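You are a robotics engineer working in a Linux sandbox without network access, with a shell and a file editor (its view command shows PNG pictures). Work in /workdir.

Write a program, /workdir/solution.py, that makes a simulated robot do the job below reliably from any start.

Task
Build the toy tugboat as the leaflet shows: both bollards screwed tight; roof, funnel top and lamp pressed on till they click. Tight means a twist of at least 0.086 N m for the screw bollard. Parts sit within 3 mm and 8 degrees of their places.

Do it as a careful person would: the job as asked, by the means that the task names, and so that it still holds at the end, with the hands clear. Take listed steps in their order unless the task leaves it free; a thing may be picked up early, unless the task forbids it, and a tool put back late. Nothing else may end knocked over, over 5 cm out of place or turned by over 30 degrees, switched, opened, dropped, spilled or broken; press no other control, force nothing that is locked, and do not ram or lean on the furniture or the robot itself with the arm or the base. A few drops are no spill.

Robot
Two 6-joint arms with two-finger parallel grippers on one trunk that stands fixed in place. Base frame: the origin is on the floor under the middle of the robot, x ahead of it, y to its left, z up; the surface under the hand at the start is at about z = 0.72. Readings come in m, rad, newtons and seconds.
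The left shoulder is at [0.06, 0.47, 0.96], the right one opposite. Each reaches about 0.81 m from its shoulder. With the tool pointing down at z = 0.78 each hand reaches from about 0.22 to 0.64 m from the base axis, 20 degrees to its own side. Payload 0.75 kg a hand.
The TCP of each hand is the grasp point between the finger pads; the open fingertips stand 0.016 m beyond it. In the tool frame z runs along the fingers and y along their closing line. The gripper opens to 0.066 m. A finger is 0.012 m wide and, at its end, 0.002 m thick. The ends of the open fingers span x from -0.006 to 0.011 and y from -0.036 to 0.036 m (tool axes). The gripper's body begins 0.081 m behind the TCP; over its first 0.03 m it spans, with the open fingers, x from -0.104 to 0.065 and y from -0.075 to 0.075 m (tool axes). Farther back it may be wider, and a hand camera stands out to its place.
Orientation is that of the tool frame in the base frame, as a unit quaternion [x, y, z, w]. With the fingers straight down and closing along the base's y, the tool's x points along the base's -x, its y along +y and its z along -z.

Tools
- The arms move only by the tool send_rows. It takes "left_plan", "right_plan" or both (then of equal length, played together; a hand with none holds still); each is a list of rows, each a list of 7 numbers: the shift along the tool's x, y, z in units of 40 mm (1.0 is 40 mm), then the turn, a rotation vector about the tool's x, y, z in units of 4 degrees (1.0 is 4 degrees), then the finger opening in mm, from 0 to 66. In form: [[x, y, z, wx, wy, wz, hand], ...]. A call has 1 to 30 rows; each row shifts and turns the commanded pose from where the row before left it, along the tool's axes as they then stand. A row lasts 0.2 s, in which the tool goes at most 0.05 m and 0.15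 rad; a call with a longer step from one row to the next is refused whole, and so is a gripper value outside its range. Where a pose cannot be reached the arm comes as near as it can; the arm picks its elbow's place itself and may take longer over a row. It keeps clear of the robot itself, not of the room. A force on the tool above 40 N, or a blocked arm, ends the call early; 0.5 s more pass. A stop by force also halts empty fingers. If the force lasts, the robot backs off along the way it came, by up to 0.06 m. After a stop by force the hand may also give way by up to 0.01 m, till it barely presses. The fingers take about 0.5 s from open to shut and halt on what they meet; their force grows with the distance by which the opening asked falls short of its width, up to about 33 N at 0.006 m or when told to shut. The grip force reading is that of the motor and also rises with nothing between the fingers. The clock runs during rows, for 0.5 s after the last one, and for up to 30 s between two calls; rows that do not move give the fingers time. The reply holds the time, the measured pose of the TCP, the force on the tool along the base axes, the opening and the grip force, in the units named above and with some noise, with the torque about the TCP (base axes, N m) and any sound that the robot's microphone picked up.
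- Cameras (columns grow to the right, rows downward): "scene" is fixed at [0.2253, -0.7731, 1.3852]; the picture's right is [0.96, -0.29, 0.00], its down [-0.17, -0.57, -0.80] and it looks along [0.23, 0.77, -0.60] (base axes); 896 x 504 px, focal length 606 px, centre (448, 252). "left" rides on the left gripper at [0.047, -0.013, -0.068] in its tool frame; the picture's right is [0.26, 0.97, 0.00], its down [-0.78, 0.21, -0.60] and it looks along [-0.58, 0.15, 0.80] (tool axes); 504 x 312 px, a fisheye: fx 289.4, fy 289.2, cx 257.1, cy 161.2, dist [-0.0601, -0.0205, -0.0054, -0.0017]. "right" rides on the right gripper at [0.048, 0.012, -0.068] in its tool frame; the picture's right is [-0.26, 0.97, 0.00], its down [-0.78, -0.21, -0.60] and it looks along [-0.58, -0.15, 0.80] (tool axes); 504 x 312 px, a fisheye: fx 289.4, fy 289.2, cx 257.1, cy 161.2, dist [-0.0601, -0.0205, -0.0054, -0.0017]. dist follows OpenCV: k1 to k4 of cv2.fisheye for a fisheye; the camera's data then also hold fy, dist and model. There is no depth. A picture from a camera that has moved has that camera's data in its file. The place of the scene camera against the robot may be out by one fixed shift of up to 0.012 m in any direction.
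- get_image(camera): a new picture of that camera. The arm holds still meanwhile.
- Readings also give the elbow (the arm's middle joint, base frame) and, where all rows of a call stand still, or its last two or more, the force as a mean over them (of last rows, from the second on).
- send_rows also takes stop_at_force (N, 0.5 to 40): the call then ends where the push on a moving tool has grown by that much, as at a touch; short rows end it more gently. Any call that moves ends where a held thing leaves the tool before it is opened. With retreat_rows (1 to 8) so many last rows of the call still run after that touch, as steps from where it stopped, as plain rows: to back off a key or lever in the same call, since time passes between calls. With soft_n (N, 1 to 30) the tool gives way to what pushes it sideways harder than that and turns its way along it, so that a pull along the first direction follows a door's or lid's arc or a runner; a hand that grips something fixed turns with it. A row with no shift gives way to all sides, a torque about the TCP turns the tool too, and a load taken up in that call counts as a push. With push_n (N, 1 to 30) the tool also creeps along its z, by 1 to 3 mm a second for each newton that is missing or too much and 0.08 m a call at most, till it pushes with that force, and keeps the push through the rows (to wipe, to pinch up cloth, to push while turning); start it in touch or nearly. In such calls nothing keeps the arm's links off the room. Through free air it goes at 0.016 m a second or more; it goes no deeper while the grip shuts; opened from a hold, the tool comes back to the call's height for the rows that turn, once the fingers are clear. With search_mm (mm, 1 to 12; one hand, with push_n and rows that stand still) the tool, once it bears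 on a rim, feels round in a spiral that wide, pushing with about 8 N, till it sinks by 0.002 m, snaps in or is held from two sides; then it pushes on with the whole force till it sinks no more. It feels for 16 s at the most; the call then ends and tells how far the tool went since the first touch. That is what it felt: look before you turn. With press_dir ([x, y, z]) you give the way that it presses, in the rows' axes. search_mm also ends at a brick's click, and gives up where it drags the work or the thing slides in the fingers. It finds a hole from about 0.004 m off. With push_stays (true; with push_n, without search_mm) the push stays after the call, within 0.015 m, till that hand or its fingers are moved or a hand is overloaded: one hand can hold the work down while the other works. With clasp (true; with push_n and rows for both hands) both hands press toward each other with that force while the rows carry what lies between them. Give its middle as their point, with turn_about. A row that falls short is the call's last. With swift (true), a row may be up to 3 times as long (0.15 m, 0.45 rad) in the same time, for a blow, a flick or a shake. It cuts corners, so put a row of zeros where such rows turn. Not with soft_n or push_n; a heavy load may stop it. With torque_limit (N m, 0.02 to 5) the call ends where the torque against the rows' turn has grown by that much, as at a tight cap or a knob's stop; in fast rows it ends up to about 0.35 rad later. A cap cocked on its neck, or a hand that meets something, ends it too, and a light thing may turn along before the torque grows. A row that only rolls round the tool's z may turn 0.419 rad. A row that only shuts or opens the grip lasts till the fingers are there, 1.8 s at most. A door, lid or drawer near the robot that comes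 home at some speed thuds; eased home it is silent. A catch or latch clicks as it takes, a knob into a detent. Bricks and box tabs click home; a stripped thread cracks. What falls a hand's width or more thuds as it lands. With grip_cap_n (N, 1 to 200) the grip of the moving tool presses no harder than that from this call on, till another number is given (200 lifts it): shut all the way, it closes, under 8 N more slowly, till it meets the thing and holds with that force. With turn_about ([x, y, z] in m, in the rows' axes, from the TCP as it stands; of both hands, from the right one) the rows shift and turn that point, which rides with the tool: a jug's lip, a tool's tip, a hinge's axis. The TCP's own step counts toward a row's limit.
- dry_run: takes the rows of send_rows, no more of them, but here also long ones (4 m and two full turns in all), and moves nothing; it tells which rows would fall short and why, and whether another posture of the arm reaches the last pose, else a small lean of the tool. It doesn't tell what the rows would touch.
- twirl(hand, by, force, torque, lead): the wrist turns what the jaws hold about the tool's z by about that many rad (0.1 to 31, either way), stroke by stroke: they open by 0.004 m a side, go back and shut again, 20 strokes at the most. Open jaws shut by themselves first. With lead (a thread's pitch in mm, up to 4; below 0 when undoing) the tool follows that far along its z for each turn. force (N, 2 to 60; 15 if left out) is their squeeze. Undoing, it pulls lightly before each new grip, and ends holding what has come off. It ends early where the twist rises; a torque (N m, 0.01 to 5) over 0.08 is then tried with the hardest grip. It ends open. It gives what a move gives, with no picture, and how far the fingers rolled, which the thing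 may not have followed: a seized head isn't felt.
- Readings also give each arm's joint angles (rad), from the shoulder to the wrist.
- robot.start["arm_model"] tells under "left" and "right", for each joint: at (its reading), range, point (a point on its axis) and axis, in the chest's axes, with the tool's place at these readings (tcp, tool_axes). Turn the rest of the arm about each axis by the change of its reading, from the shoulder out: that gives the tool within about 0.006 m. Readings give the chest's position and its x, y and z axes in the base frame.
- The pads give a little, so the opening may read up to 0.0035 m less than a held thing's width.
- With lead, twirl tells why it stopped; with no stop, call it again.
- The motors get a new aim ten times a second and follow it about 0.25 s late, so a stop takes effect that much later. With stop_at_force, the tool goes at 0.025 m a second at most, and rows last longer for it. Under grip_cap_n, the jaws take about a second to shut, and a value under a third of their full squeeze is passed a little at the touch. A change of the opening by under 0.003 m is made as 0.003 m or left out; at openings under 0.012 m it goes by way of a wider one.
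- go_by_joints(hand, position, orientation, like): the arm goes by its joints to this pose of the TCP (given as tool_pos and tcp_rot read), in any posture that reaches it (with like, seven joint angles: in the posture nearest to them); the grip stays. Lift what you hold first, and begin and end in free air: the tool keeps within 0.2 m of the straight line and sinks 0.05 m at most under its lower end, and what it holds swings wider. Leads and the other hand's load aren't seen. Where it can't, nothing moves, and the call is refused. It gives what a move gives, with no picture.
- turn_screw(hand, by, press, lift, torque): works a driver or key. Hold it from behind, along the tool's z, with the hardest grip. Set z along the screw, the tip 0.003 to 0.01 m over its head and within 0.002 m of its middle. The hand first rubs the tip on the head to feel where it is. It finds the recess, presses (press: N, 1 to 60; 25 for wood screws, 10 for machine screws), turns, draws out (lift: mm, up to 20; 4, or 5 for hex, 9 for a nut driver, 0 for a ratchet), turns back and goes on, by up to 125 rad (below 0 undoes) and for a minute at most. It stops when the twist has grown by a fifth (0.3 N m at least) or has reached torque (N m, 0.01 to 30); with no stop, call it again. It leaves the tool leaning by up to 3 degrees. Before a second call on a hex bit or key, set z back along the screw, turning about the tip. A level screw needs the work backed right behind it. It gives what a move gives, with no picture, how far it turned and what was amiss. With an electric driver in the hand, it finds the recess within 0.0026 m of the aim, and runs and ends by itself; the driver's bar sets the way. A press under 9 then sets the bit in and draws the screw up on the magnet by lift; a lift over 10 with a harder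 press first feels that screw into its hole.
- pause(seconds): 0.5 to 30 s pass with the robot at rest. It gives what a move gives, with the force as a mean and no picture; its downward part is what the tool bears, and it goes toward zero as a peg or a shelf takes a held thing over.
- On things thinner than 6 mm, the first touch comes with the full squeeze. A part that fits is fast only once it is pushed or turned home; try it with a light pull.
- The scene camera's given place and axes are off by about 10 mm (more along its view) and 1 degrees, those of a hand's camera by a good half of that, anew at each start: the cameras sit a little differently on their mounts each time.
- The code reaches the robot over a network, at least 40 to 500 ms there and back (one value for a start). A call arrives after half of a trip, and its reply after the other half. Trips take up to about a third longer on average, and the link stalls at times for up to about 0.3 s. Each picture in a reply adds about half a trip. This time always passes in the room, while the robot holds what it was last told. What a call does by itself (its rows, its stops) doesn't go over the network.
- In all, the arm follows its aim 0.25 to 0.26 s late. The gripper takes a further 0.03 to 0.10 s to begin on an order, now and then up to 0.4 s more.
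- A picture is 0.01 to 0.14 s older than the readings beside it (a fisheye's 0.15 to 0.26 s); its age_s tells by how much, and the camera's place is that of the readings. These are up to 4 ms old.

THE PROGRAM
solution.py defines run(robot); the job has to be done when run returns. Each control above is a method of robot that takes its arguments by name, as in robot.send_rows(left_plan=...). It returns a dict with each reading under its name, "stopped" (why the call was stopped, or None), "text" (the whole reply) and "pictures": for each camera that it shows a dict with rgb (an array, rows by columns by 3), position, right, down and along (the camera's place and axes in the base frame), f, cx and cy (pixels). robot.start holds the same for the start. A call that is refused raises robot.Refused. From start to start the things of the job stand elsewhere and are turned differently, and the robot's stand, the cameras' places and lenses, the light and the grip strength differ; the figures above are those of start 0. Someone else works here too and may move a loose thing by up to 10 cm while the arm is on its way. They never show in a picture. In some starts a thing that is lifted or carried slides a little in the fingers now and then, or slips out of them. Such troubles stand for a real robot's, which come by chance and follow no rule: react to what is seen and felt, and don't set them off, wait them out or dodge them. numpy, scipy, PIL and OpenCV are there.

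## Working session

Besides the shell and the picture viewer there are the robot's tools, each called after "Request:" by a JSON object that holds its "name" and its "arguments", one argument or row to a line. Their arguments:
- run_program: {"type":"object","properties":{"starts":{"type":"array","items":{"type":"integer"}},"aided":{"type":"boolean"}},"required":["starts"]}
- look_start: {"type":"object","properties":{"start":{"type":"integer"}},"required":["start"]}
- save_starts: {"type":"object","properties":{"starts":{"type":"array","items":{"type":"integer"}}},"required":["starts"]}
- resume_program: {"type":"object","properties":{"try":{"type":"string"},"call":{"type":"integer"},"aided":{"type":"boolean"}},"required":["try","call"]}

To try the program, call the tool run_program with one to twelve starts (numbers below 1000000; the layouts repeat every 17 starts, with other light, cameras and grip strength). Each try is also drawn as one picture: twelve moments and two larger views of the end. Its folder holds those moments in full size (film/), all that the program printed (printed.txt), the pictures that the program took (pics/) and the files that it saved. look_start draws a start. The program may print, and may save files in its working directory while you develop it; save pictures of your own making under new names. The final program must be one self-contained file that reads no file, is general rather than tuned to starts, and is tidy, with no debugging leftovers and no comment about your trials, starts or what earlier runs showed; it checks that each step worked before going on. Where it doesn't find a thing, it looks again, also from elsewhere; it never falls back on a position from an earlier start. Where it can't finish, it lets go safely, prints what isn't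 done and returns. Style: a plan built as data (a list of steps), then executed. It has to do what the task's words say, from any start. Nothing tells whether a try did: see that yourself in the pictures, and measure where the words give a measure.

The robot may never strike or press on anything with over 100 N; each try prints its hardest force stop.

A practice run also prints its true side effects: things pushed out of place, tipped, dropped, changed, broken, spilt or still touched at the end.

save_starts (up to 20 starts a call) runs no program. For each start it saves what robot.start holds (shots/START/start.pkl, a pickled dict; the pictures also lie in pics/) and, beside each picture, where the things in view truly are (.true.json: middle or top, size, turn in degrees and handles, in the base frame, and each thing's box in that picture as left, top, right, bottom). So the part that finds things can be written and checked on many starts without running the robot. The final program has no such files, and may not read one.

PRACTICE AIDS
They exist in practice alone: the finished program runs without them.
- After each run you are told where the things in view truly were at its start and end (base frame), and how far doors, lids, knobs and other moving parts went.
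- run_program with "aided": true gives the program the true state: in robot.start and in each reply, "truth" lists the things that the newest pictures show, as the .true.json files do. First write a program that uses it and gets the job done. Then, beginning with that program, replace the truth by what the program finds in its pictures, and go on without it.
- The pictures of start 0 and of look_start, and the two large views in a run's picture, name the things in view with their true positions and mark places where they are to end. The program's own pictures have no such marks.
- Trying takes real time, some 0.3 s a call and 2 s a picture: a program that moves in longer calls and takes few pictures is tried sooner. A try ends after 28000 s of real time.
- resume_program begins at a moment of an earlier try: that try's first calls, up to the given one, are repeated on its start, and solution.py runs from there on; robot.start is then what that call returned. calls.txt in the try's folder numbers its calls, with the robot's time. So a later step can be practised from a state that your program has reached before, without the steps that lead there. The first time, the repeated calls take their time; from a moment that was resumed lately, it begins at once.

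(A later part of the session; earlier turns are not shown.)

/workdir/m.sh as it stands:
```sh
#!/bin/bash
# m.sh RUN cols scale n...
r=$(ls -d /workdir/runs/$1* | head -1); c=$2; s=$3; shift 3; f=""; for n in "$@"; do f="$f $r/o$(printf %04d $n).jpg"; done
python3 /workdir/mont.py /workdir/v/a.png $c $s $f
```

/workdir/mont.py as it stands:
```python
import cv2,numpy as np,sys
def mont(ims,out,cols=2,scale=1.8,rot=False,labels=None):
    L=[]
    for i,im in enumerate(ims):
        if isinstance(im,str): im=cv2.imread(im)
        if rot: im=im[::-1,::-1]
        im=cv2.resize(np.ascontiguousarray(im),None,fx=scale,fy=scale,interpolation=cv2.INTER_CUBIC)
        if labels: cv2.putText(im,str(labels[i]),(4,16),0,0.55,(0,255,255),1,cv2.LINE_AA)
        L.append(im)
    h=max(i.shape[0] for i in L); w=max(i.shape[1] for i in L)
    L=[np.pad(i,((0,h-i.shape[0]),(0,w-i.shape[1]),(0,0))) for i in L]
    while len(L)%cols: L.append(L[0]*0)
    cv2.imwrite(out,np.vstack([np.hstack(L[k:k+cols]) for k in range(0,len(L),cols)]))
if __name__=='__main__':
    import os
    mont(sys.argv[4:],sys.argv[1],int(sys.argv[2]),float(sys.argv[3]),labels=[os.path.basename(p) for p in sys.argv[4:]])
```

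```bash
cd /workdir && for x in "033_start36 1044 1056" "033_start38 961 969" "033_start39 975 988" "033_start40 1224 1236" "033_start43 963 973" "033_start49 1010 1022" "033_start50 1097 1108"; do set -- $x; echo $1; awk -v a=$2 -v b=$3 '$1>a && $1<=b' runs/$1/log.txt | grep "steer\|press" | cut -c1-90; done; for r in 029_start0 029_start13 029_start14 029_start15 029_start16 029_start6 029_start7; do echo $r; awk '/STEP lamp/{f=1} /STEP paddle/{f=0} f' runs/$r/log.txt | awk '/host \[/{g=1} g&&/steer/{printf "%s/%s%s %s %s ",$3,$4,$5,$6,$7} /press/{printf "P%s:%s ",$3,$4} / put /{print $0; g=0}' | cut -c1-900 | head -2; done
```

```text
033_start36
1045     steer 0.00 0.00 [-2.6 -0.9 14.3] 2.77 owed 0.00 F [0.4 1.3 -1.8]
1046     steer 0.00 0.00 [-0.6 -0.1 17.2] 0.59 owed 0.00 F [1.5 3.9 -1.4]
1047     steer 5.71 0.00 [-0.0 1.1 14.3] 1.11 owed 2.85 F [1.8 3.2 -0.7]
1048     steer 1.50 0.00 [-0.0 -0.0 12.6] 0.03 owed 0.00 F [1.5 1.7 -0.8]
1049     steer 1.50 0.00 [-0.2 -0.2 12.2] 0.28 owed 1.12 F [0.8 2.4 -1.0]
1050     steer 3.88 0.00 [-0.7 -0.1 7.9] 0.69 owed 0.00 F [1.2 1.9 -1.2]
1051     steer 5.00 0.00 [-1.3 0.6 4.5] 1.42 owed 1.65 F [2.0 2.6 -0.7]
1052     steer 3.35 0.00 [-0.4 0.1 3.4] 0.40 owed 3.82 F [0.6 1.6 -0.7]
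1053   press 8 0.55 1.84 [-0.1 -1.7 7.9] {}
1054   press 13 -0.17 1.09 [-0.2 -1.5 12.3] {}
1055   press 18 -0.43 0.73 [-0.3 0.3 13.8] {}
1056   press 24 -1.94 0.68 [0.6 -0.6 18.2] {'heard': 'snap'}
033_start38
 962     steer 0.00 0.00 [-1.0 0.2 12.3] 1.01 owed 0.00 F [-2.1 -1.3 0.7]
 963     steer 1.50 0.00 [-1.9 0.1 9.9] 1.95 owed 0.00 F [-4.6 -1.6 0.7]
 964     steer 0.00 0.00 [0.0 0.5 10.0] 0.49 owed 0.00 F [-2.2 -1.6 0.2]
 965     steer 5.00 0.00 [0.8 -0.4 3.9] 0.96 owed 0.00 F [-0.2 -1.3 0.9]
 966     steer 5.00 0.00 [-0.7 0.5 2.5] 0.88 owed 3.59 F [-2.4 -1.2 1.6]
 967   press 8 1.58 0.48 [1.8 1.7 10.1] {}
 968   press 13 1.22 0.37 [-0.5 1.5 12.7] {}
 969   press 18 0.22 0.61 [-1.2 -0.7 15.6] {'heard': 'snap'}
033_start39
 976     steer 0.00 0.00 [-2.1 0.0 16.3] 2.08 owed 0.00 F [2.4 4.1 -0.1]
 977     steer 0.00 0.00 [-0.9 -0.4 17.9] 0.96 owed 0.00 F [1.3 1.1 -0.8]
 978     steer 6.36 0.00 [1.0 1.1 12.0] 1.44 owed 0.49 F [1.8 3.8 -0.2]
 979     steer 0.00 0.00 [-0.2 -0.3 12.2] 0.38 owed 0.49 F [1.0 1.2 -0.8]
 980     steer 4.51 0.00 [0.3 0.4 9.3] 0.47 owed 1.63 F [2.5 3.8 -1.0]
 981     steer 3.37 0.00 [-0.3 -0.0 7.2] 0.30 owed 1.27 F [0.6 1.8 -0.6]
 982     steer 3.73 0.00 [0.4 0.8 4.0] 0.84 owed 0.54 F [0.8 1.1 -0.2]
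 983     steer 4.46 0.00 [0.1 -0.4 0.7] 0.40 owed 1.10 F [0.0 1.6 1.3]
 984     steer 1.50 0.00 [0.8 0.1 0.6] 0.78 owed 2.51 F [1.3 2.0 1.7]
 985     steer 1.50 0.00 [0.4 0.2 0.5] 0.49 owed 3.89 F [-0.2 -0.5 3.6]
 986   press 8 -0.40 1.37 [-1.1 -0.6 10.5] {}
 987   press 13 -0.60 1.68 [-0.5 1.1 14.4] {}
 988   press 18 -1.09 1.84 [-0.8 -0.2 16.4] {'heard': 'snap'}
033_start40
1225     steer 0.00 0.00 [1.3 1.1 16.5] 1.71 owed 0.00 F [-1.5 -3.2 -0.7]
1226     steer 0.00 0.00 [0.2 0.9 14.7] 0.95 owed 0.00 F [-0.5 0.0 1.6]
1227     steer 3.15 0.00 [-0.2 0.2 12.3] 0.34 owed 0.81 F [-0.5 -1.2 0.2]
1228     steer 1.50 0.00 [-0.3 -0.5 11.3] 0.58 owed 1.30 F [-1.2 -1.9 -0.2]
1229     steer 3.70 0.00 [0.6 0.8 8.7] 0.99 owed 1.14 F [0.0 -1.1 0.8]
1230     steer 3.86 0.00 [-0.1 0.0 6.5] 0.15 owed 2.74 F [0.6 -0.1 0.6]
1231     steer 2.26 0.00 [-0.4 0.9 2.5] 0.98 owed 0.00 F [1.0 2.3 0.6]
1232     steer 3.82 0.00 [-0.1 -0.6 1.4] 0.58 owed 2.72 F [0.0 -0.2 0.8]
1233     steer 1.50 0.00 [-0.1 1.9 1.5] 1.88 owed 4.22 F [0.1 -1.3 2.0]
1234   press 8 0.84 0.23 [-0.7 -0.6 8.8] {}
1235   press 13 0.65 1.33 [-0.7 -1.4 10.8] {}
1236   press 18 -0.35 1.67 [-0.5 0.4 15.4] {'heard': 'snap'}
033_start43
 964     steer 0.00 0.00 [0.0 1.7 16.4] 1.74 owed 0.00 F [-0.5 -2.0 0.1]
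 965     steer 0.00 0.00 [0.0 0.0 16.7] 0.04 owed 0.00 F [-2.6 -3.6 0.6]
 966     steer 5.22 0.00 [-0.1 1.4 12.6] 1.39 owed 1.10 F [-0.4 -1.3 0.5]
 967     steer 1.50 0.00 [0.2 -0.5 11.0] 0.56 owed 0.00 F [-1.3 -2.3 0.9]
 968     steer 5.00 0.00 [-0.2 0.6 4.4] 0.59 owed 0.00 F [-0.8 -1.5 0.2]
 969     steer 5.00 0.00 [0.3 -0.3 1.3] 0.44 owed 1.92 F [1.6 0.1 1.7]
 970     steer 1.50 0.00 [-0.2 0.2 0.2] 0.33 owed 2.30 F [-2.0 -2.3 -0.1]
 971     steer 1.50 0.00 [0.5 1.2 0.3] 1.29 owed 3.80 F [-0.9 -1.2 1.9]
 972   press 8 -0.23 1.05 [-0.7 -1.0 7.8] {}
 973   press 13 -1.29 0.86 [-1.5 -2.0 11.2] {'heard': 'snap'}
033_start49
1011     steer 0.00 0.00 [-0.8 1.1 13.6] 1.38 owed 0.00 F [-1.9 -2.4 -0.1]
1012     steer 0.00 0.00 [0.5 0.9 13.3] 1.08 owed 0.00 F [-1.3 -1.4 0.4]
1013     steer 1.82 0.00 [0.3 0.6 12.5] 0.66 owed 1.04 F [-0.7 -1.0 0.1]
1014     steer 1.50 0.00 [0.6 0.5 11.3] 0.74 owed 1.33 F [0.0 0.0 0.3]
1015     steer 3.67 0.00 [-1.8 0.3 8.5] 1.81 owed 0.79 F [-1.8 -0.9 1.2]
1016     steer 4.21 0.00 [1.3 -0.9 3.6] 1.55 owed 0.00 F [-2.7 -1.8 0.1]
1017     steer 4.92 0.00 [-1.0 1.2 2.0] 1.54 owed 3.27 F [-1.9 -2.0 2.5]
1018   press 8 1.49 1.36 [-2.0 -2.0 8.8] {}
1019   press 13 1.02 1.42 [-0.6 -0.4 11.0] {}
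1020   press 18 0.79 1.59 [-0.6 -1.2 15.7] {}
1021   press 24 0.59 1.53 [1.4 -0.2 18.0] {}
1022   press 30 -0.23 1.42 [-0.1 -1.5 21.9] {'heard': 'snap'}
033_start50
1098     steer 0.00 0.00 [0.2 -1.1 13.5] 1.13 owed 0.00 F [-0.9 -1.6 1.0]
1099     steer 2.01 0.00 [0.5 0.1 12.5] 0.56 owed 1.02 F [0.0 0.4 0.6]
1100     steer 1.50 0.00 [-0.1 0.1 10.2] 0.12 owed 0.00 F [-0.9 -1.6 0.1]
1101     steer 5.00 0.00 [-0.5 -1.3 3.7] 1.40 owed 0.00 F [-1.3 -3.8 0.4]
1102     steer 5.00 0.00 [1.3 1.2 1.5] 1.78 owed 2.79 F [-0.3 -1.1 2.3]
1103     steer 1.50 0.00 [0.7 -0.3 1.2] 0.78 owed 3.97 F [-0.5 -1.3 4.0]
1104   press 8 0.96 0.40 [-0.8 0.6 9.3] {}
1105   press 13 0.67 0.31 [-0.2 -1.7 11.4] {}
1106   press 18 0.37 0.30 [1.7 1.5 15.0] {}
1107   press 24 0.20 0.92 [0.6 2.5 17.6] {}
1108   press 30 -0.61 0.87 [0.2 1.8 22.3] {'heard': 'snap'}
029_start0
4.42/0.00[-1.5 -0.1 11.9] 0.00/0.00[-0.4 0.2 11.5] 5.00/0.00[1.3 0.8 11.7] 1.00/3.00[0.7 0.9 11.7] 1.00/4.00[-0.5 0.9 11.7] 1.00/5.00[-1.5 -0.3 4.9] 3.86/0.00[0.8 0.6 5.0] P8:4.67 P13:4.68 P18:4.14 P24:3.94 P30:3.10 1011   put True 3.10 2.29
029_start13
5.94/0.00[-1.1 0.0 10.2] 0.00/0.00[-1.0 -0.6 8.6] 5.00/0.00[-0.8 0.0 3.4] 2.45/0.00[0.8 0.9 3.5] 1.50/0.00[-1.1 0.4 3.3] P8:1.54  949   put True 1.54 1.56
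029_start14
0.00/0.00[-0.1 -1.4 15.4] 0.00/0.00[-0.2 0.1 17.1] 5.09/0.00[-0.3 -0.9 10.0] 5.00/0.00[0.1 0.1 6.0] 4.04/0.00[0.4 -0.1 3.0] 1.50/0.00[-0.2 0.2 3.0] 1.50/0.00[0.8 -0.1 3.1] P8:2.19 P13:1.38 1136   put True 1.38 0.81
029_start15
3.85/0.00[-1.8 0.2 10.3] 0.00/0.00[1.7 1.5 10.7] 5.00/0.00[-1.2 1.4 10.3] 1.00/3.00[0.5 1.4 10.4] 1.00/4.00[-0.8 1.4 10.1] 1.00/5.00[0.0 1.8 10.0] 0.00/6.00[0.0 0.9 10.0] 0.00/7.00[-0.2 0.4 9.9] 0.00/7.00[-0.4 -0.1 10.2] 0.00/7.00[-0.6 -0.6 10.2] 0.00/7.00[-0.2 0.2 10.1] 0.00/7.00[1.0 0.9 10.0] 0.00/7.00[2.2 -0.7 9.9] P8:9.85 P13:9.61 P18:9.51 P24:9.28 P30:9.23 P37:9.04 P45:-51.27  877   put False -51.27 24.73
0.00/0.00[0.2 0.5 16.0] 4.00/0.00[1.3 0.2 14.6] 1.50/0.00[0.8 0.8 13.6] 1.50/0.00[-0.6 0.4 13.1] 1.50/0.00[0.7 -0.2 12.4] 1.00/3.00[-0.1 1.2 13.2] 1.00/4.00[-1.0 -0.7 11.6] 5.00/0.00[0.1 -0.2 8.1] 3.50/0.00[0.9 0.3 6.2] P8:1.24 P13:0.62 P18:0.65 P24:-0.02 P30:-0.39 P37:-51.56  895   put False -51.56 23.23
029_start16
5.76/0.00[-0.8 -0.0 10.6] 5.00/0.00[-1.3 1.1 9.6] 1.00/3.00[-0.0 1.5 9.6] 1.00/4.00[-1.8 1.4 9.5] 1.00/5.00[-0.5 1.2 9.1] 1.00/6.00[1.3 1.1 9.2] 0.00/7.00[0.4 2.5 9.3] 0.00/7.00[-1.6 1.0 9.2] 0.00/7.00[-1.1 -1.2 9.2] 0.00/7.00[0.4 -0.3 9.3] 0.00/7.00[-1.9 1.5 8.8] 0.00/7.00[1.1 0.2 9.1] P8:8.99 P13:8.71 P18:8.49 P24:8.28 P30:8.11 P37:-16.14  955   put False -16.14 5.27
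029_start6
4.62/0.00[0.2 -0.6 9.8] 5.00/0.00[1.6 0.5 9.9] 1.00/3.00[0.2 -2.4 4.0] 3.03/0.00[0.6 0.1 3.1] 1.50/0.00[0.3 0.1 3.2] P8:3.06 P13:2.97 P18:2.07 1515   put True 2.07 2.06
029_start7
0.00/0.00[-2.2 -0.5 12.3] 0.00/0.00[-1.5 0.5 13.0] 0.00/0.00[0.6 0.4 13.4] 1.50/0.00[-0.7 0.4 12.2] 4.72/0.00[0.3 -0.2 8.0] 4.50/0.00[-1.0 0.1 3.8] 2.48/0.00[0.3 0.7 3.7] 1.50/0.00[0.3 0.5 3.4] P8:3.41 P13:3.20 P18:2.05  920   put True 2.05 0.50
```

```bash
cd /workdir && awk '$1>=780 && $1<=892' runs/033_start36/log.txt | grep -v "steer" | cut -c1-200 | head -70; echo; awk '$1>=815 && $1<=925' runs/033_start50/log.txt | grep -v "in hand" | cut -c1-150 | awk 'NR<=45 || !/steer/'
```

```text
 784   put True 1.45 1.15
 786   opened 29.60 29.60 [-3.0 -2.7 -0.0]
 788   sits? [96.0 89.8 92.3] 1.84 0.35 0.62 None/boat/[1.4 -0.8 0.1] o0788
 792   sits? [107.7 79.5 107.0] 1.94 0.51 0.51 None/boat/[1.4 -0.7 -0.2] o0792
 792 time mast 1493 real 2485 cpu 72
 792 == saved mast
 792 STEP pennant
 792 pennant right tilt -40.00 toll 11.78 
 797   look 0.00 trim [-0.2 -0.0 -0.1 -0.0 -0.0 0.0] part 1.07/188 [-0.6 0.0 -0.0 -0.0 0.0 0.9] None/boat/[1.4 -0.7 -0.2] o0797
 801   gripped 12.90 14.00 0.52 2.00
 802     in hand 3 0.50 [2.8 -0.2 0.0 -0.0 -0.1 10.5]
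 802   look 0.00 trim [-0.1 0.0 -0.1 -0.0 -0.0 0.0] host None/boat/[1.4 -0.7 -0.2] o0802
 803 !! setback pennant the pennant cannot be placed as it is held
 804   low route 5 [45.1 45.1 45.1]
 807     in hand 1 0.60 [0.1 0.1 0.1 -0.2 -0.1 -0.2]
 807   look 1.00 trim [0.2 -0.1 0.0 0.0 0.1 -0.0] host None/boat/[1.4 -0.7 -0.2] o0807
 809     in hand 1 0.58 [0.0 0.1 0.1 -0.2 -0.1 -0.1]
 809   look 1.00 trim [0.3 -0.2 0.1 0.0 0.1 -0.0] host None/boat/[1.4 -0.7 -0.2] o0809
 814   opened 30.00 29.90 [-0.2 -0.3 -0.8]
 816   look 1.00 trim [0.4 0.1 0.1 -0.0 0.1 -0.0] part 1.11/189 [-0.1 0.4 -0.0 -0.0 -0.0 -1.6] None/boat/[1.4 -0.7 -0.2] o0816
 816 STEP pennant
 816 pennant right tilt -40.00 toll 9.67 
 819   look 1.00 trim [0.3 -0.0 0.0 0.0 0.1 -0.0] part 1.11/190 [-0.2 0.1 -0.0 -0.0 -0.0 -0.1] None/boat/[1.4 -0.7 -0.2] o0819
 823   gripped 12.90 14.00 0.86 1.93
 824     in hand 3 0.58 [1.8 -0.2 0.0 0.1 -0.0 -0.8]
 824   look 1.00 trim [0.4 -0.1 0.1 0.0 0.1 -0.0] host None/boat/[1.4 -0.7 -0.2] o0824
 825 !! setback pennant the pennant cannot be placed as it is held
 826   low route 3 [47.0 40.8]
 829     in hand 1 0.61 [0.0 0.0 0.1 -0.0 0.0 -0.0]
 829   look 1.00 trim [0.2 0.1 0.0 -0.0 0.0 -0.0] host None/boat/[1.4 -0.7 -0.2] o0829
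 831     in hand 1 0.62 [0.0 -0.0 0.0 0.0 0.1 0.0]
 831   look 1.00 trim [0.3 -0.1 0.0 0.0 0.1 -0.0] host None/boat/[1.4 -0.7 -0.2] o0831
 837   opened 30.00 29.90 [-0.1 -0.4 -0.5]
 839   look 1.00 trim [0.1 -0.2 0.0 0.0 0.0 -0.0] part 1.05/197 [-0.4 0.4 -0.0 -0.0 -0.0 -0.6] None/boat/[1.4 -0.7 -0.2] o0839
 839 STEP pennant
 839 pennant right tilt -40.00 toll 9.67 
 842   look 1.00 trim [0.2 0.0 0.1 -0.0 0.1 -0.0] part 1.06/195 [0.0 0.2 -0.0 -0.0 -0.0 -0.2] None/boat/[1.4 -0.7 -0.2] o0842
 846   gripped 12.90 14.00 0.67 1.08
 847     in hand 3 0.61 [1.0 -0.1 0.0 0.1 -0.0 -0.6]
 847   look 1.00 trim [0.3 -0.4 0.0 0.0 0.1 -0.0] host None/boat/[1.4 -0.7 -0.2] o0847
 848   low route 39 [48.1 48.1 48.1 48.1 48.1 48.1 48.1 48.1 49.4 60.4 85.5 110.2 134.2 157.5 180.1 201.7 222.2 233.8 234.1 236.3]
 852     in hand 1 0.58 [-0.0 -0.1 0.1 0.4 -0.4 0.2]
 852   look 0.73 trim [-0.3 -0.0 -0.1 0.0 0.1 -0.0] host [0.4 0.2 -0.0 0.0 -0.1 0.0]/boat/[1.2 -0.7 0.1] o0852
 854     in hand 1 0.61 [-0.0 0.0 0.1 0.3 -0.3 0.0]
 854   look 0.73 trim [-0.2 0.1 0.0 0.0 0.1 -0.0] host [0.3 0.0 -0.0 0.0 -0.1 0.0]/boat/[1.2 -0.9 0.1] o0854
 864     in hand 1 0.57 [-0.0 -0.1 0.1 0.0 -0.3 1.2]
 864   look 0.79 trim [-0.3 -0.2 0.1 0.0 0.2 -0.0] host [0.5 0.1 -0.0 0.0 -0.1 -0.0]/boat/[1.0 -0.7 0.1] o0864
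 875   put True -1.61 1.36
 877   opened 29.60 29.90 [-0.0 -0.4 -1.3]
 879   sits? [95.4 96.1 98.4 96.0] 0.91 4.34 1.57 None/boat/[1.1 -0.9 0.1] o0879
 883   sits? [105.2 105.0 80.2 104.6] 1.81 0.09 1.86 None/boat/[1.5 -0.7 0.0] o0883
 883 time pennant 1644 real 2754 cpu 80
 883 == saved pennant
 883 STEP lamp
 883 lamp right tilt -30.00 toll 2.95 
 886   look 1.00 trim [0.3 -0.3 -0.1 0.1 0.1 -0.0] part 1.34/109 [-0.0 2.0 -0.7 -2.8 -0.0 0.0] None/boat/[1.5 -0.7 0.0] o0886
 890   gripped 13.70 14.40 1.31 0.05
 891     in hand 3 0.50 [0.7 -0.4 -0.0 -0.0 -0.0 -0.3]
 891   look 0.00 trim [0.3 -0.3 -0.2 0.1 0.1 -0.0] host None/boat/[1.9 -0.6 0.1] o0891
 892   low route 21 [46.6 46.6 46.7 46.6 52.2 83.5 117.2 152.9 190.8 225.8 237.5]

 815   look 0.84 trim [-0.8 -1.0 -0.2 0.5 -0.1 0.2] part 1.05/180 [0.3 -0.3 -0.0 0.0 0.0 -0.0] None/boat/[1.2 0.2 -0.3] o0815
 817     steer 10.00 0.00 [1.8 -0.6 3.6] 1.91 owed 0.00 F [-1.6 -1.0 1.6]
 818     steer 2.56 0.00 [0.1 0.7 0.8] 0.74 owed 0.00 F [-2.6 -1.2 1.2]
 819   gripped 28.10 29.60 0.16 0.07
 820   look 0.30 trim [-1.0 -2.0 -0.2 0.6 -0.1 0.1] host None/boat/[0.9 -0.4 -0.5] o0820
 821   low route 24 [56.4 93.3 120.1 132.5 143.0 144.6 144.9 144.9 144.9 151.5 159.1 175.5]
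 824   look 0.78 trim [-0.5 -0.5 -0.4 0.0 0.1 0.1] host [-0.1 -0.1 -0.0 0.0 0.1 -0.0]/boat/[0.6 -0.2 -0.3] o0824
 826   look 0.73 trim [-0.7 -0.6 -0.2 -0.0 0.0 0.1] host [-0.2 0.3 0.2 0.0 0.2 -0.1]/boat/[0.8 -0.6 -0.3] o0826
 827     steer 3.73 0.00 [-0.1 -0.6 23.8] 0.65 owed 0.00 F [1.0 2.6 1.5]
 828     steer 5.00 0.00 [0.3 -0.2 21.8] 0.36 owed 3.04 F [-1.8 -1.0 2.3]
 829     steer 1.46 3.00 [4.2 -0.5 21.8] 4.21 owed 4.46 F [0.7 1.1 4.6]
 830     steer 1.00 4.00 [3.9 -1.5 21.7] 4.20 owed 5.36 F [0.7 0.7 5.6]
 831   look 0.72 trim [-0.6 -0.7 0.1 -0.1 0.1 0.1] host [-0.1 0.1 0.0 0.0 0.1 -0.0]/boat/[0.3 -0.7 -0.3] o0831
 832     steer 1.00 5.00 [1.8 -0.1 21.6] 1.81 owed 6.36 F [-0.6 -1.2 6.6]
 833     steer 1.00 6.00 [1.4 1.3 21.6] 1.88 owed 7.34 F [2.0 2.6 6.9]
 834     steer 0.00 7.00 [1.2 -0.7 21.6] 1.40 owed 7.34 F [-0.2 -0.1 5.7]
 835   look 0.73 trim [-0.7 -0.7 0.1 -0.2 0.1 0.1] host [-0.1 0.0 -0.1 -0.0 0.0 0.1]/boat/[0.3 -0.4 -0.4] o0835
 836     steer 0.00 7.00 [0.5 0.7 21.7] 0.82 owed 7.34 F [0.0 0.8 7.5]
 836   put False 21.68 0.82
 839   look 0.66 trim [-0.7 -0.9 0.4 -0.2 0.1 0.1] host [-0.2 0.2 0.0 0.0 0.1 0.0]/boat/[0.2 -0.7 -0.2] o0839
 840     steer 0.00 0.00 [-0.4 -1.0 30.0] 1.05 owed 0.00 F [0.7 1.2 -1.4]
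 841     steer 4.46 0.00 [0.2 2.2 29.6] 2.17 owed 4.09 F [2.4 3.4 -1.5]
 842     steer 1.50 0.00 [-0.7 -0.3 27.2] 0.76 owed 0.00 F [1.2 1.2 -1.5]
 843     steer 1.65 0.00 [-0.8 0.8 25.8] 1.14 owed 0.33 F [2.4 3.7 -0.9]
 844     steer 0.00 0.00 [0.2 -1.2 26.5] 1.24 owed 0.33 F [0.7 1.3 -0.7]
 845     steer 4.67 0.00 [0.0 0.1 23.1] 0.10 owed 1.32 F [2.0 1.1 -0.9]
 846     steer 3.68 0.00 [-0.3 2.2 21.5] 2.23 owed 3.36 F [1.4 4.1 1.8]
 847     steer 1.14 3.00 [-0.6 1.2 22.8] 1.29 owed 4.50 F [2.2 2.4 -0.1]
 848     steer 1.00 4.00 [-0.0 -1.8 23.2] 1.79 owed 5.50 F [-1.0 -1.8 -0.3]
 849   look 0.64 trim [-0.8 -1.1 0.3 -0.1 0.1 0.1] host [0.0 0.0 -0.1 0.0 0.1 0.0]/boat/[0.1 -0.6 -0.2] o0849
 850     steer 1.00 5.00 [1.6 -0.5 23.3] 1.64 owed 6.50 F [-0.2 -0.4 0.2]
 851     steer 1.00 6.00 [1.0 -1.6 23.4] 1.85 owed 7.50 F [-0.7 -0.6 0.2]
 852     steer 0.00 7.00 [-0.7 0.7 22.9] 1.00 owed 6.97 F [-0.9 -0.5 0.0]
 853   look 0.67 trim [-0.4 -1.5 0.6 -0.1 0.2 0.2] host [0.2 0.1 0.0 0.0 -0.0 0.1]/boat/[-0.0 -0.4 -0.3] o0853
 854     steer 1.00 7.00 [1.1 1.3 24.5] 1.69 owed 7.97 F [1.5 2.0 0.3]
 854   put False 24.53 1.69
 857   look 0.66 trim [-0.9 -1.3 0.7 -0.2 0.1 0.2] host [0.0 0.0 -0.0 -0.0 -0.0 0.0]/boat/[0.1 -0.6 -0.2] o0857
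 858     steer 3.22 0.00 [2.0 1.4 27.2] 2.43 owed 1.71 F [0.8 -0.5 0.2]
 859     steer 1.50 0.00 [1.3 0.1 25.0] 1.28 owed 0.00 F [-2.7 -4.8 0.0]
 860     steer 0.00 0.00 [0.4 -0.8 24.0] 0.87 owed 0.00 F [-3.3 -4.5 -0.2]
 861     steer 5.00 0.00 [0.8 1.6 23.2] 1.82 owed 4.12 F [-0.1 0.3 0.8]
 862     steer 1.00 3.00 [2.1 -1.3 21.5] 2.51 owed 0.00 F [-0.8 -1.8 1.7]
 863     steer 5.00 0.00 [1.8 1.1 21.6] 2.10 owed 5.00 F [0.4 -0.3 3.9]
 864     steer 1.00 4.00 [2.2 1.7 21.6] 2.76 owed 6.00 F [1.1 0.6 3.6]
 865   look 0.74 trim [-0.9 -1.3 0.6 -0.2 0.1 0.1] host [0.1 -0.2 -0.1 -0.1 -0.0 0.0]/boat/[0.1 -0.2 -0.4] o0865
 869   look 0.74 trim [-1.1 -1.3 0.5 -0.3 0.1 0.1] host [0.1 -0.1 -0.0 -0.0 -0.0 0.0]/boat/[0.1 -0.1 -0.4] o0869
 870   put False 20.89 0.78
 873     slid? 0.54 2.66
 873   look 0.76 trim [-0.9 -1.2 0.6 -0.3 0.1 0.1] host [0.1 0.5 0.2 0.0 0.0 0.1]/boat/[0.6 0.1 -0.4] o0873
 882     slid? 0.42 2.65
 882   look 0.69 trim [-0.8 -1.4 0.5 -0.2 0.1 0.1] host [-0.1 -0.1 -0.1 0.0 0.0 0.1]/boat/[0.3 0.2 -0.5] o0882
 886     slid? 0.44 2.30
 886   look 0.61 trim [-0.9 -1.9 0.7 -0.1 0.2 0.1] host [0.1 0.0 -0.0 0.0 0.1 0.0]/boat/[-0.0 -0.5 -0.4] o0886
 887   put False 22.82 1.85
 887 !! setback upper red funnel ring the red funnel ring did not go in
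 889   low route 9 [171.1 135.1 92.7 55.0 40.8]
 892     slid? 0.42 2.17
 892   look 0.67 trim [0.1 -0.5 -0.3 0.2 0.1 -0.0] host None/boat/[-0.4 -0.7 -0.4] o0892
 894   look 0.66 trim [0.1 -0.7 -0.2 0.2 0.1 -0.0] host None/boat/[-0.5 -0.8 -0.5] o0894
 901   opened 37.10 37.10 [-0.7 0.9 0.3]
 903   look 0.71 trim [0.2 -0.4 -0.9 0.2 0.1 0.0] part 1.21/204 [-3.1 -7.2 -0.0 0.0 -0.0 0.0] None/boat/[-0.5 -0.8 -0.5] o0903
 903 STEP upper red funnel ring
 903 red funnel ring left tilt 15.00 toll 0.63 
 908   look 0.80 trim [-0.1 -0.1 0.4 -0.2 -0.0 -0.1] part 1.19/251 [-0.4 -0.8 -0.0 -0.0 0.0 -0.0] None/boat/[-0.8 -1.0 -1.0] o0908
 912   gripped 28.10 29.60 1.52 0.28
 913   look 0.78 trim [-0.3 0.0 0.7 -0.1 -0.0 -0.2] host None/boat/[-0.8 -1.7 -1.2] o0913
 914   low route 9 [59.6 108.4 155.3 179.6 181.9]
 917   look 0.81 trim [-0.3 -0.3 0.1 0.2 0.1 -0.0] host [-0.1 -0.5 -0.1 -0.0 -0.1 -0.0]/boat/[-0.1 -0.8 -0.3] o0917
 919   look 0.81 trim [-0.6 -0.2 0.0 0.1 0.0 -0.1] host [0.0 -0.2 -0.0 -0.0 -0.1 -0.0]/boat/[0.1 -0.7 -0.2] o0919
```

```bash
cd /workdir && awk '$1>=819 && $1<=903' runs/033_start50/log.txt | grep "in hand\|slid" | cut -c1-150; ./m.sh 033_start50 3 1.0 820 824 826 839 873 894; grep -h "slid?" runs/033*/log.txt | awk '{print $3,$4}' | sort -rn | head -40 | tr '\n' ';'
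```

```text
 820     in hand 3 0.42 [-10.2 -0.1 -0.6 0.4 -0.0 -0.0]
 824     in hand 1 0.48 [0.0 0.0 0.0 0.0 -0.0 -0.0]
 826     in hand 1 0.53 [0.0 -0.0 -0.0 0.1 -0.1 0.0]
 831     in hand 1 0.57 [0.0 -0.1 -0.0 0.0 -0.2 0.0]
 835     in hand 1 0.55 [0.0 -0.1 0.0 0.1 -0.3 0.0]
 839     in hand 1 0.60 [0.0 -0.1 0.0 0.0 -0.1 0.0]
 849     in hand 1 0.55 [0.0 -0.1 0.0 0.1 0.1 0.0]
 853     in hand 1 0.51 [0.0 0.0 -0.0 -0.1 -0.1 -0.0]
 857     in hand 1 0.61 [0.0 0.0 -0.0 -0.1 -0.2 0.0]
 865     in hand 1 0.58 [0.0 -0.1 -0.0 0.1 -0.2 0.0]
 869     in hand 1 0.60 [0.0 -0.0 -0.0 0.0 -0.1 0.0]
 873     in hand 1 0.29 [0.0 -0.1 0.1 -0.9 -0.6 0.0]
 873     in hand 7 0.84 [5.3 0.1 -0.8 -0.3 -3.2 -0.0]
 873     slid? 0.54 2.66
 882     in hand 1 0.36 [0.0 0.0 -0.0 -0.2 -0.4 -0.0]
 882     in hand 7 0.77 [5.3 0.2 -0.6 0.5 -2.5 0.1]
 882     slid? 0.42 2.65
 886     in hand 1 0.32 [0.0 -0.1 -0.0 -0.0 -0.3 0.0]
 886     in hand 7 0.77 [4.9 0.2 -0.5 0.6 -2.2 0.1]
 886     slid? 0.44 2.30
 892     in hand 1 0.39 [0.0 -0.0 -0.1 0.1 -0.5 -0.0]
 892     in hand 7 0.81 [5.0 0.3 -0.9 0.6 -2.4 -0.0]
 892     slid? 0.42 2.17
 894     in hand 1 0.46 [0.0 -0.1 -0.0 0.2 -0.3 0.0]
0.54 4.92;0.54 2.66;0.50 6.62;0.44 2.87;0.44 2.30;0.42 2.65;0.42 2.17;0.36 3.60;0.33 3.22;0.32 1.50;0.29 3.14;0.27 2.79;0.21 1.27;0.20 0.77;0.18 1.27;0.15 2.45;0.15 0.95;0.14 10.91;0.14 1.53;0.14 1.11;0.14 0.83;0.13 5.34;0.13 3.87;0.13 1.44;0.13 1.29;0.13 1.00;0.13 0.84;0.12 3.89;0.12 3.13;0.12 1.24;0.12 0.53;0.11 2.53;0.11 1.41;0.11 0.92;0.10 3.89;0.10 2.92;0.10 1.94;0.10 1.55;0.10 1.03;0.10 1.01;
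```

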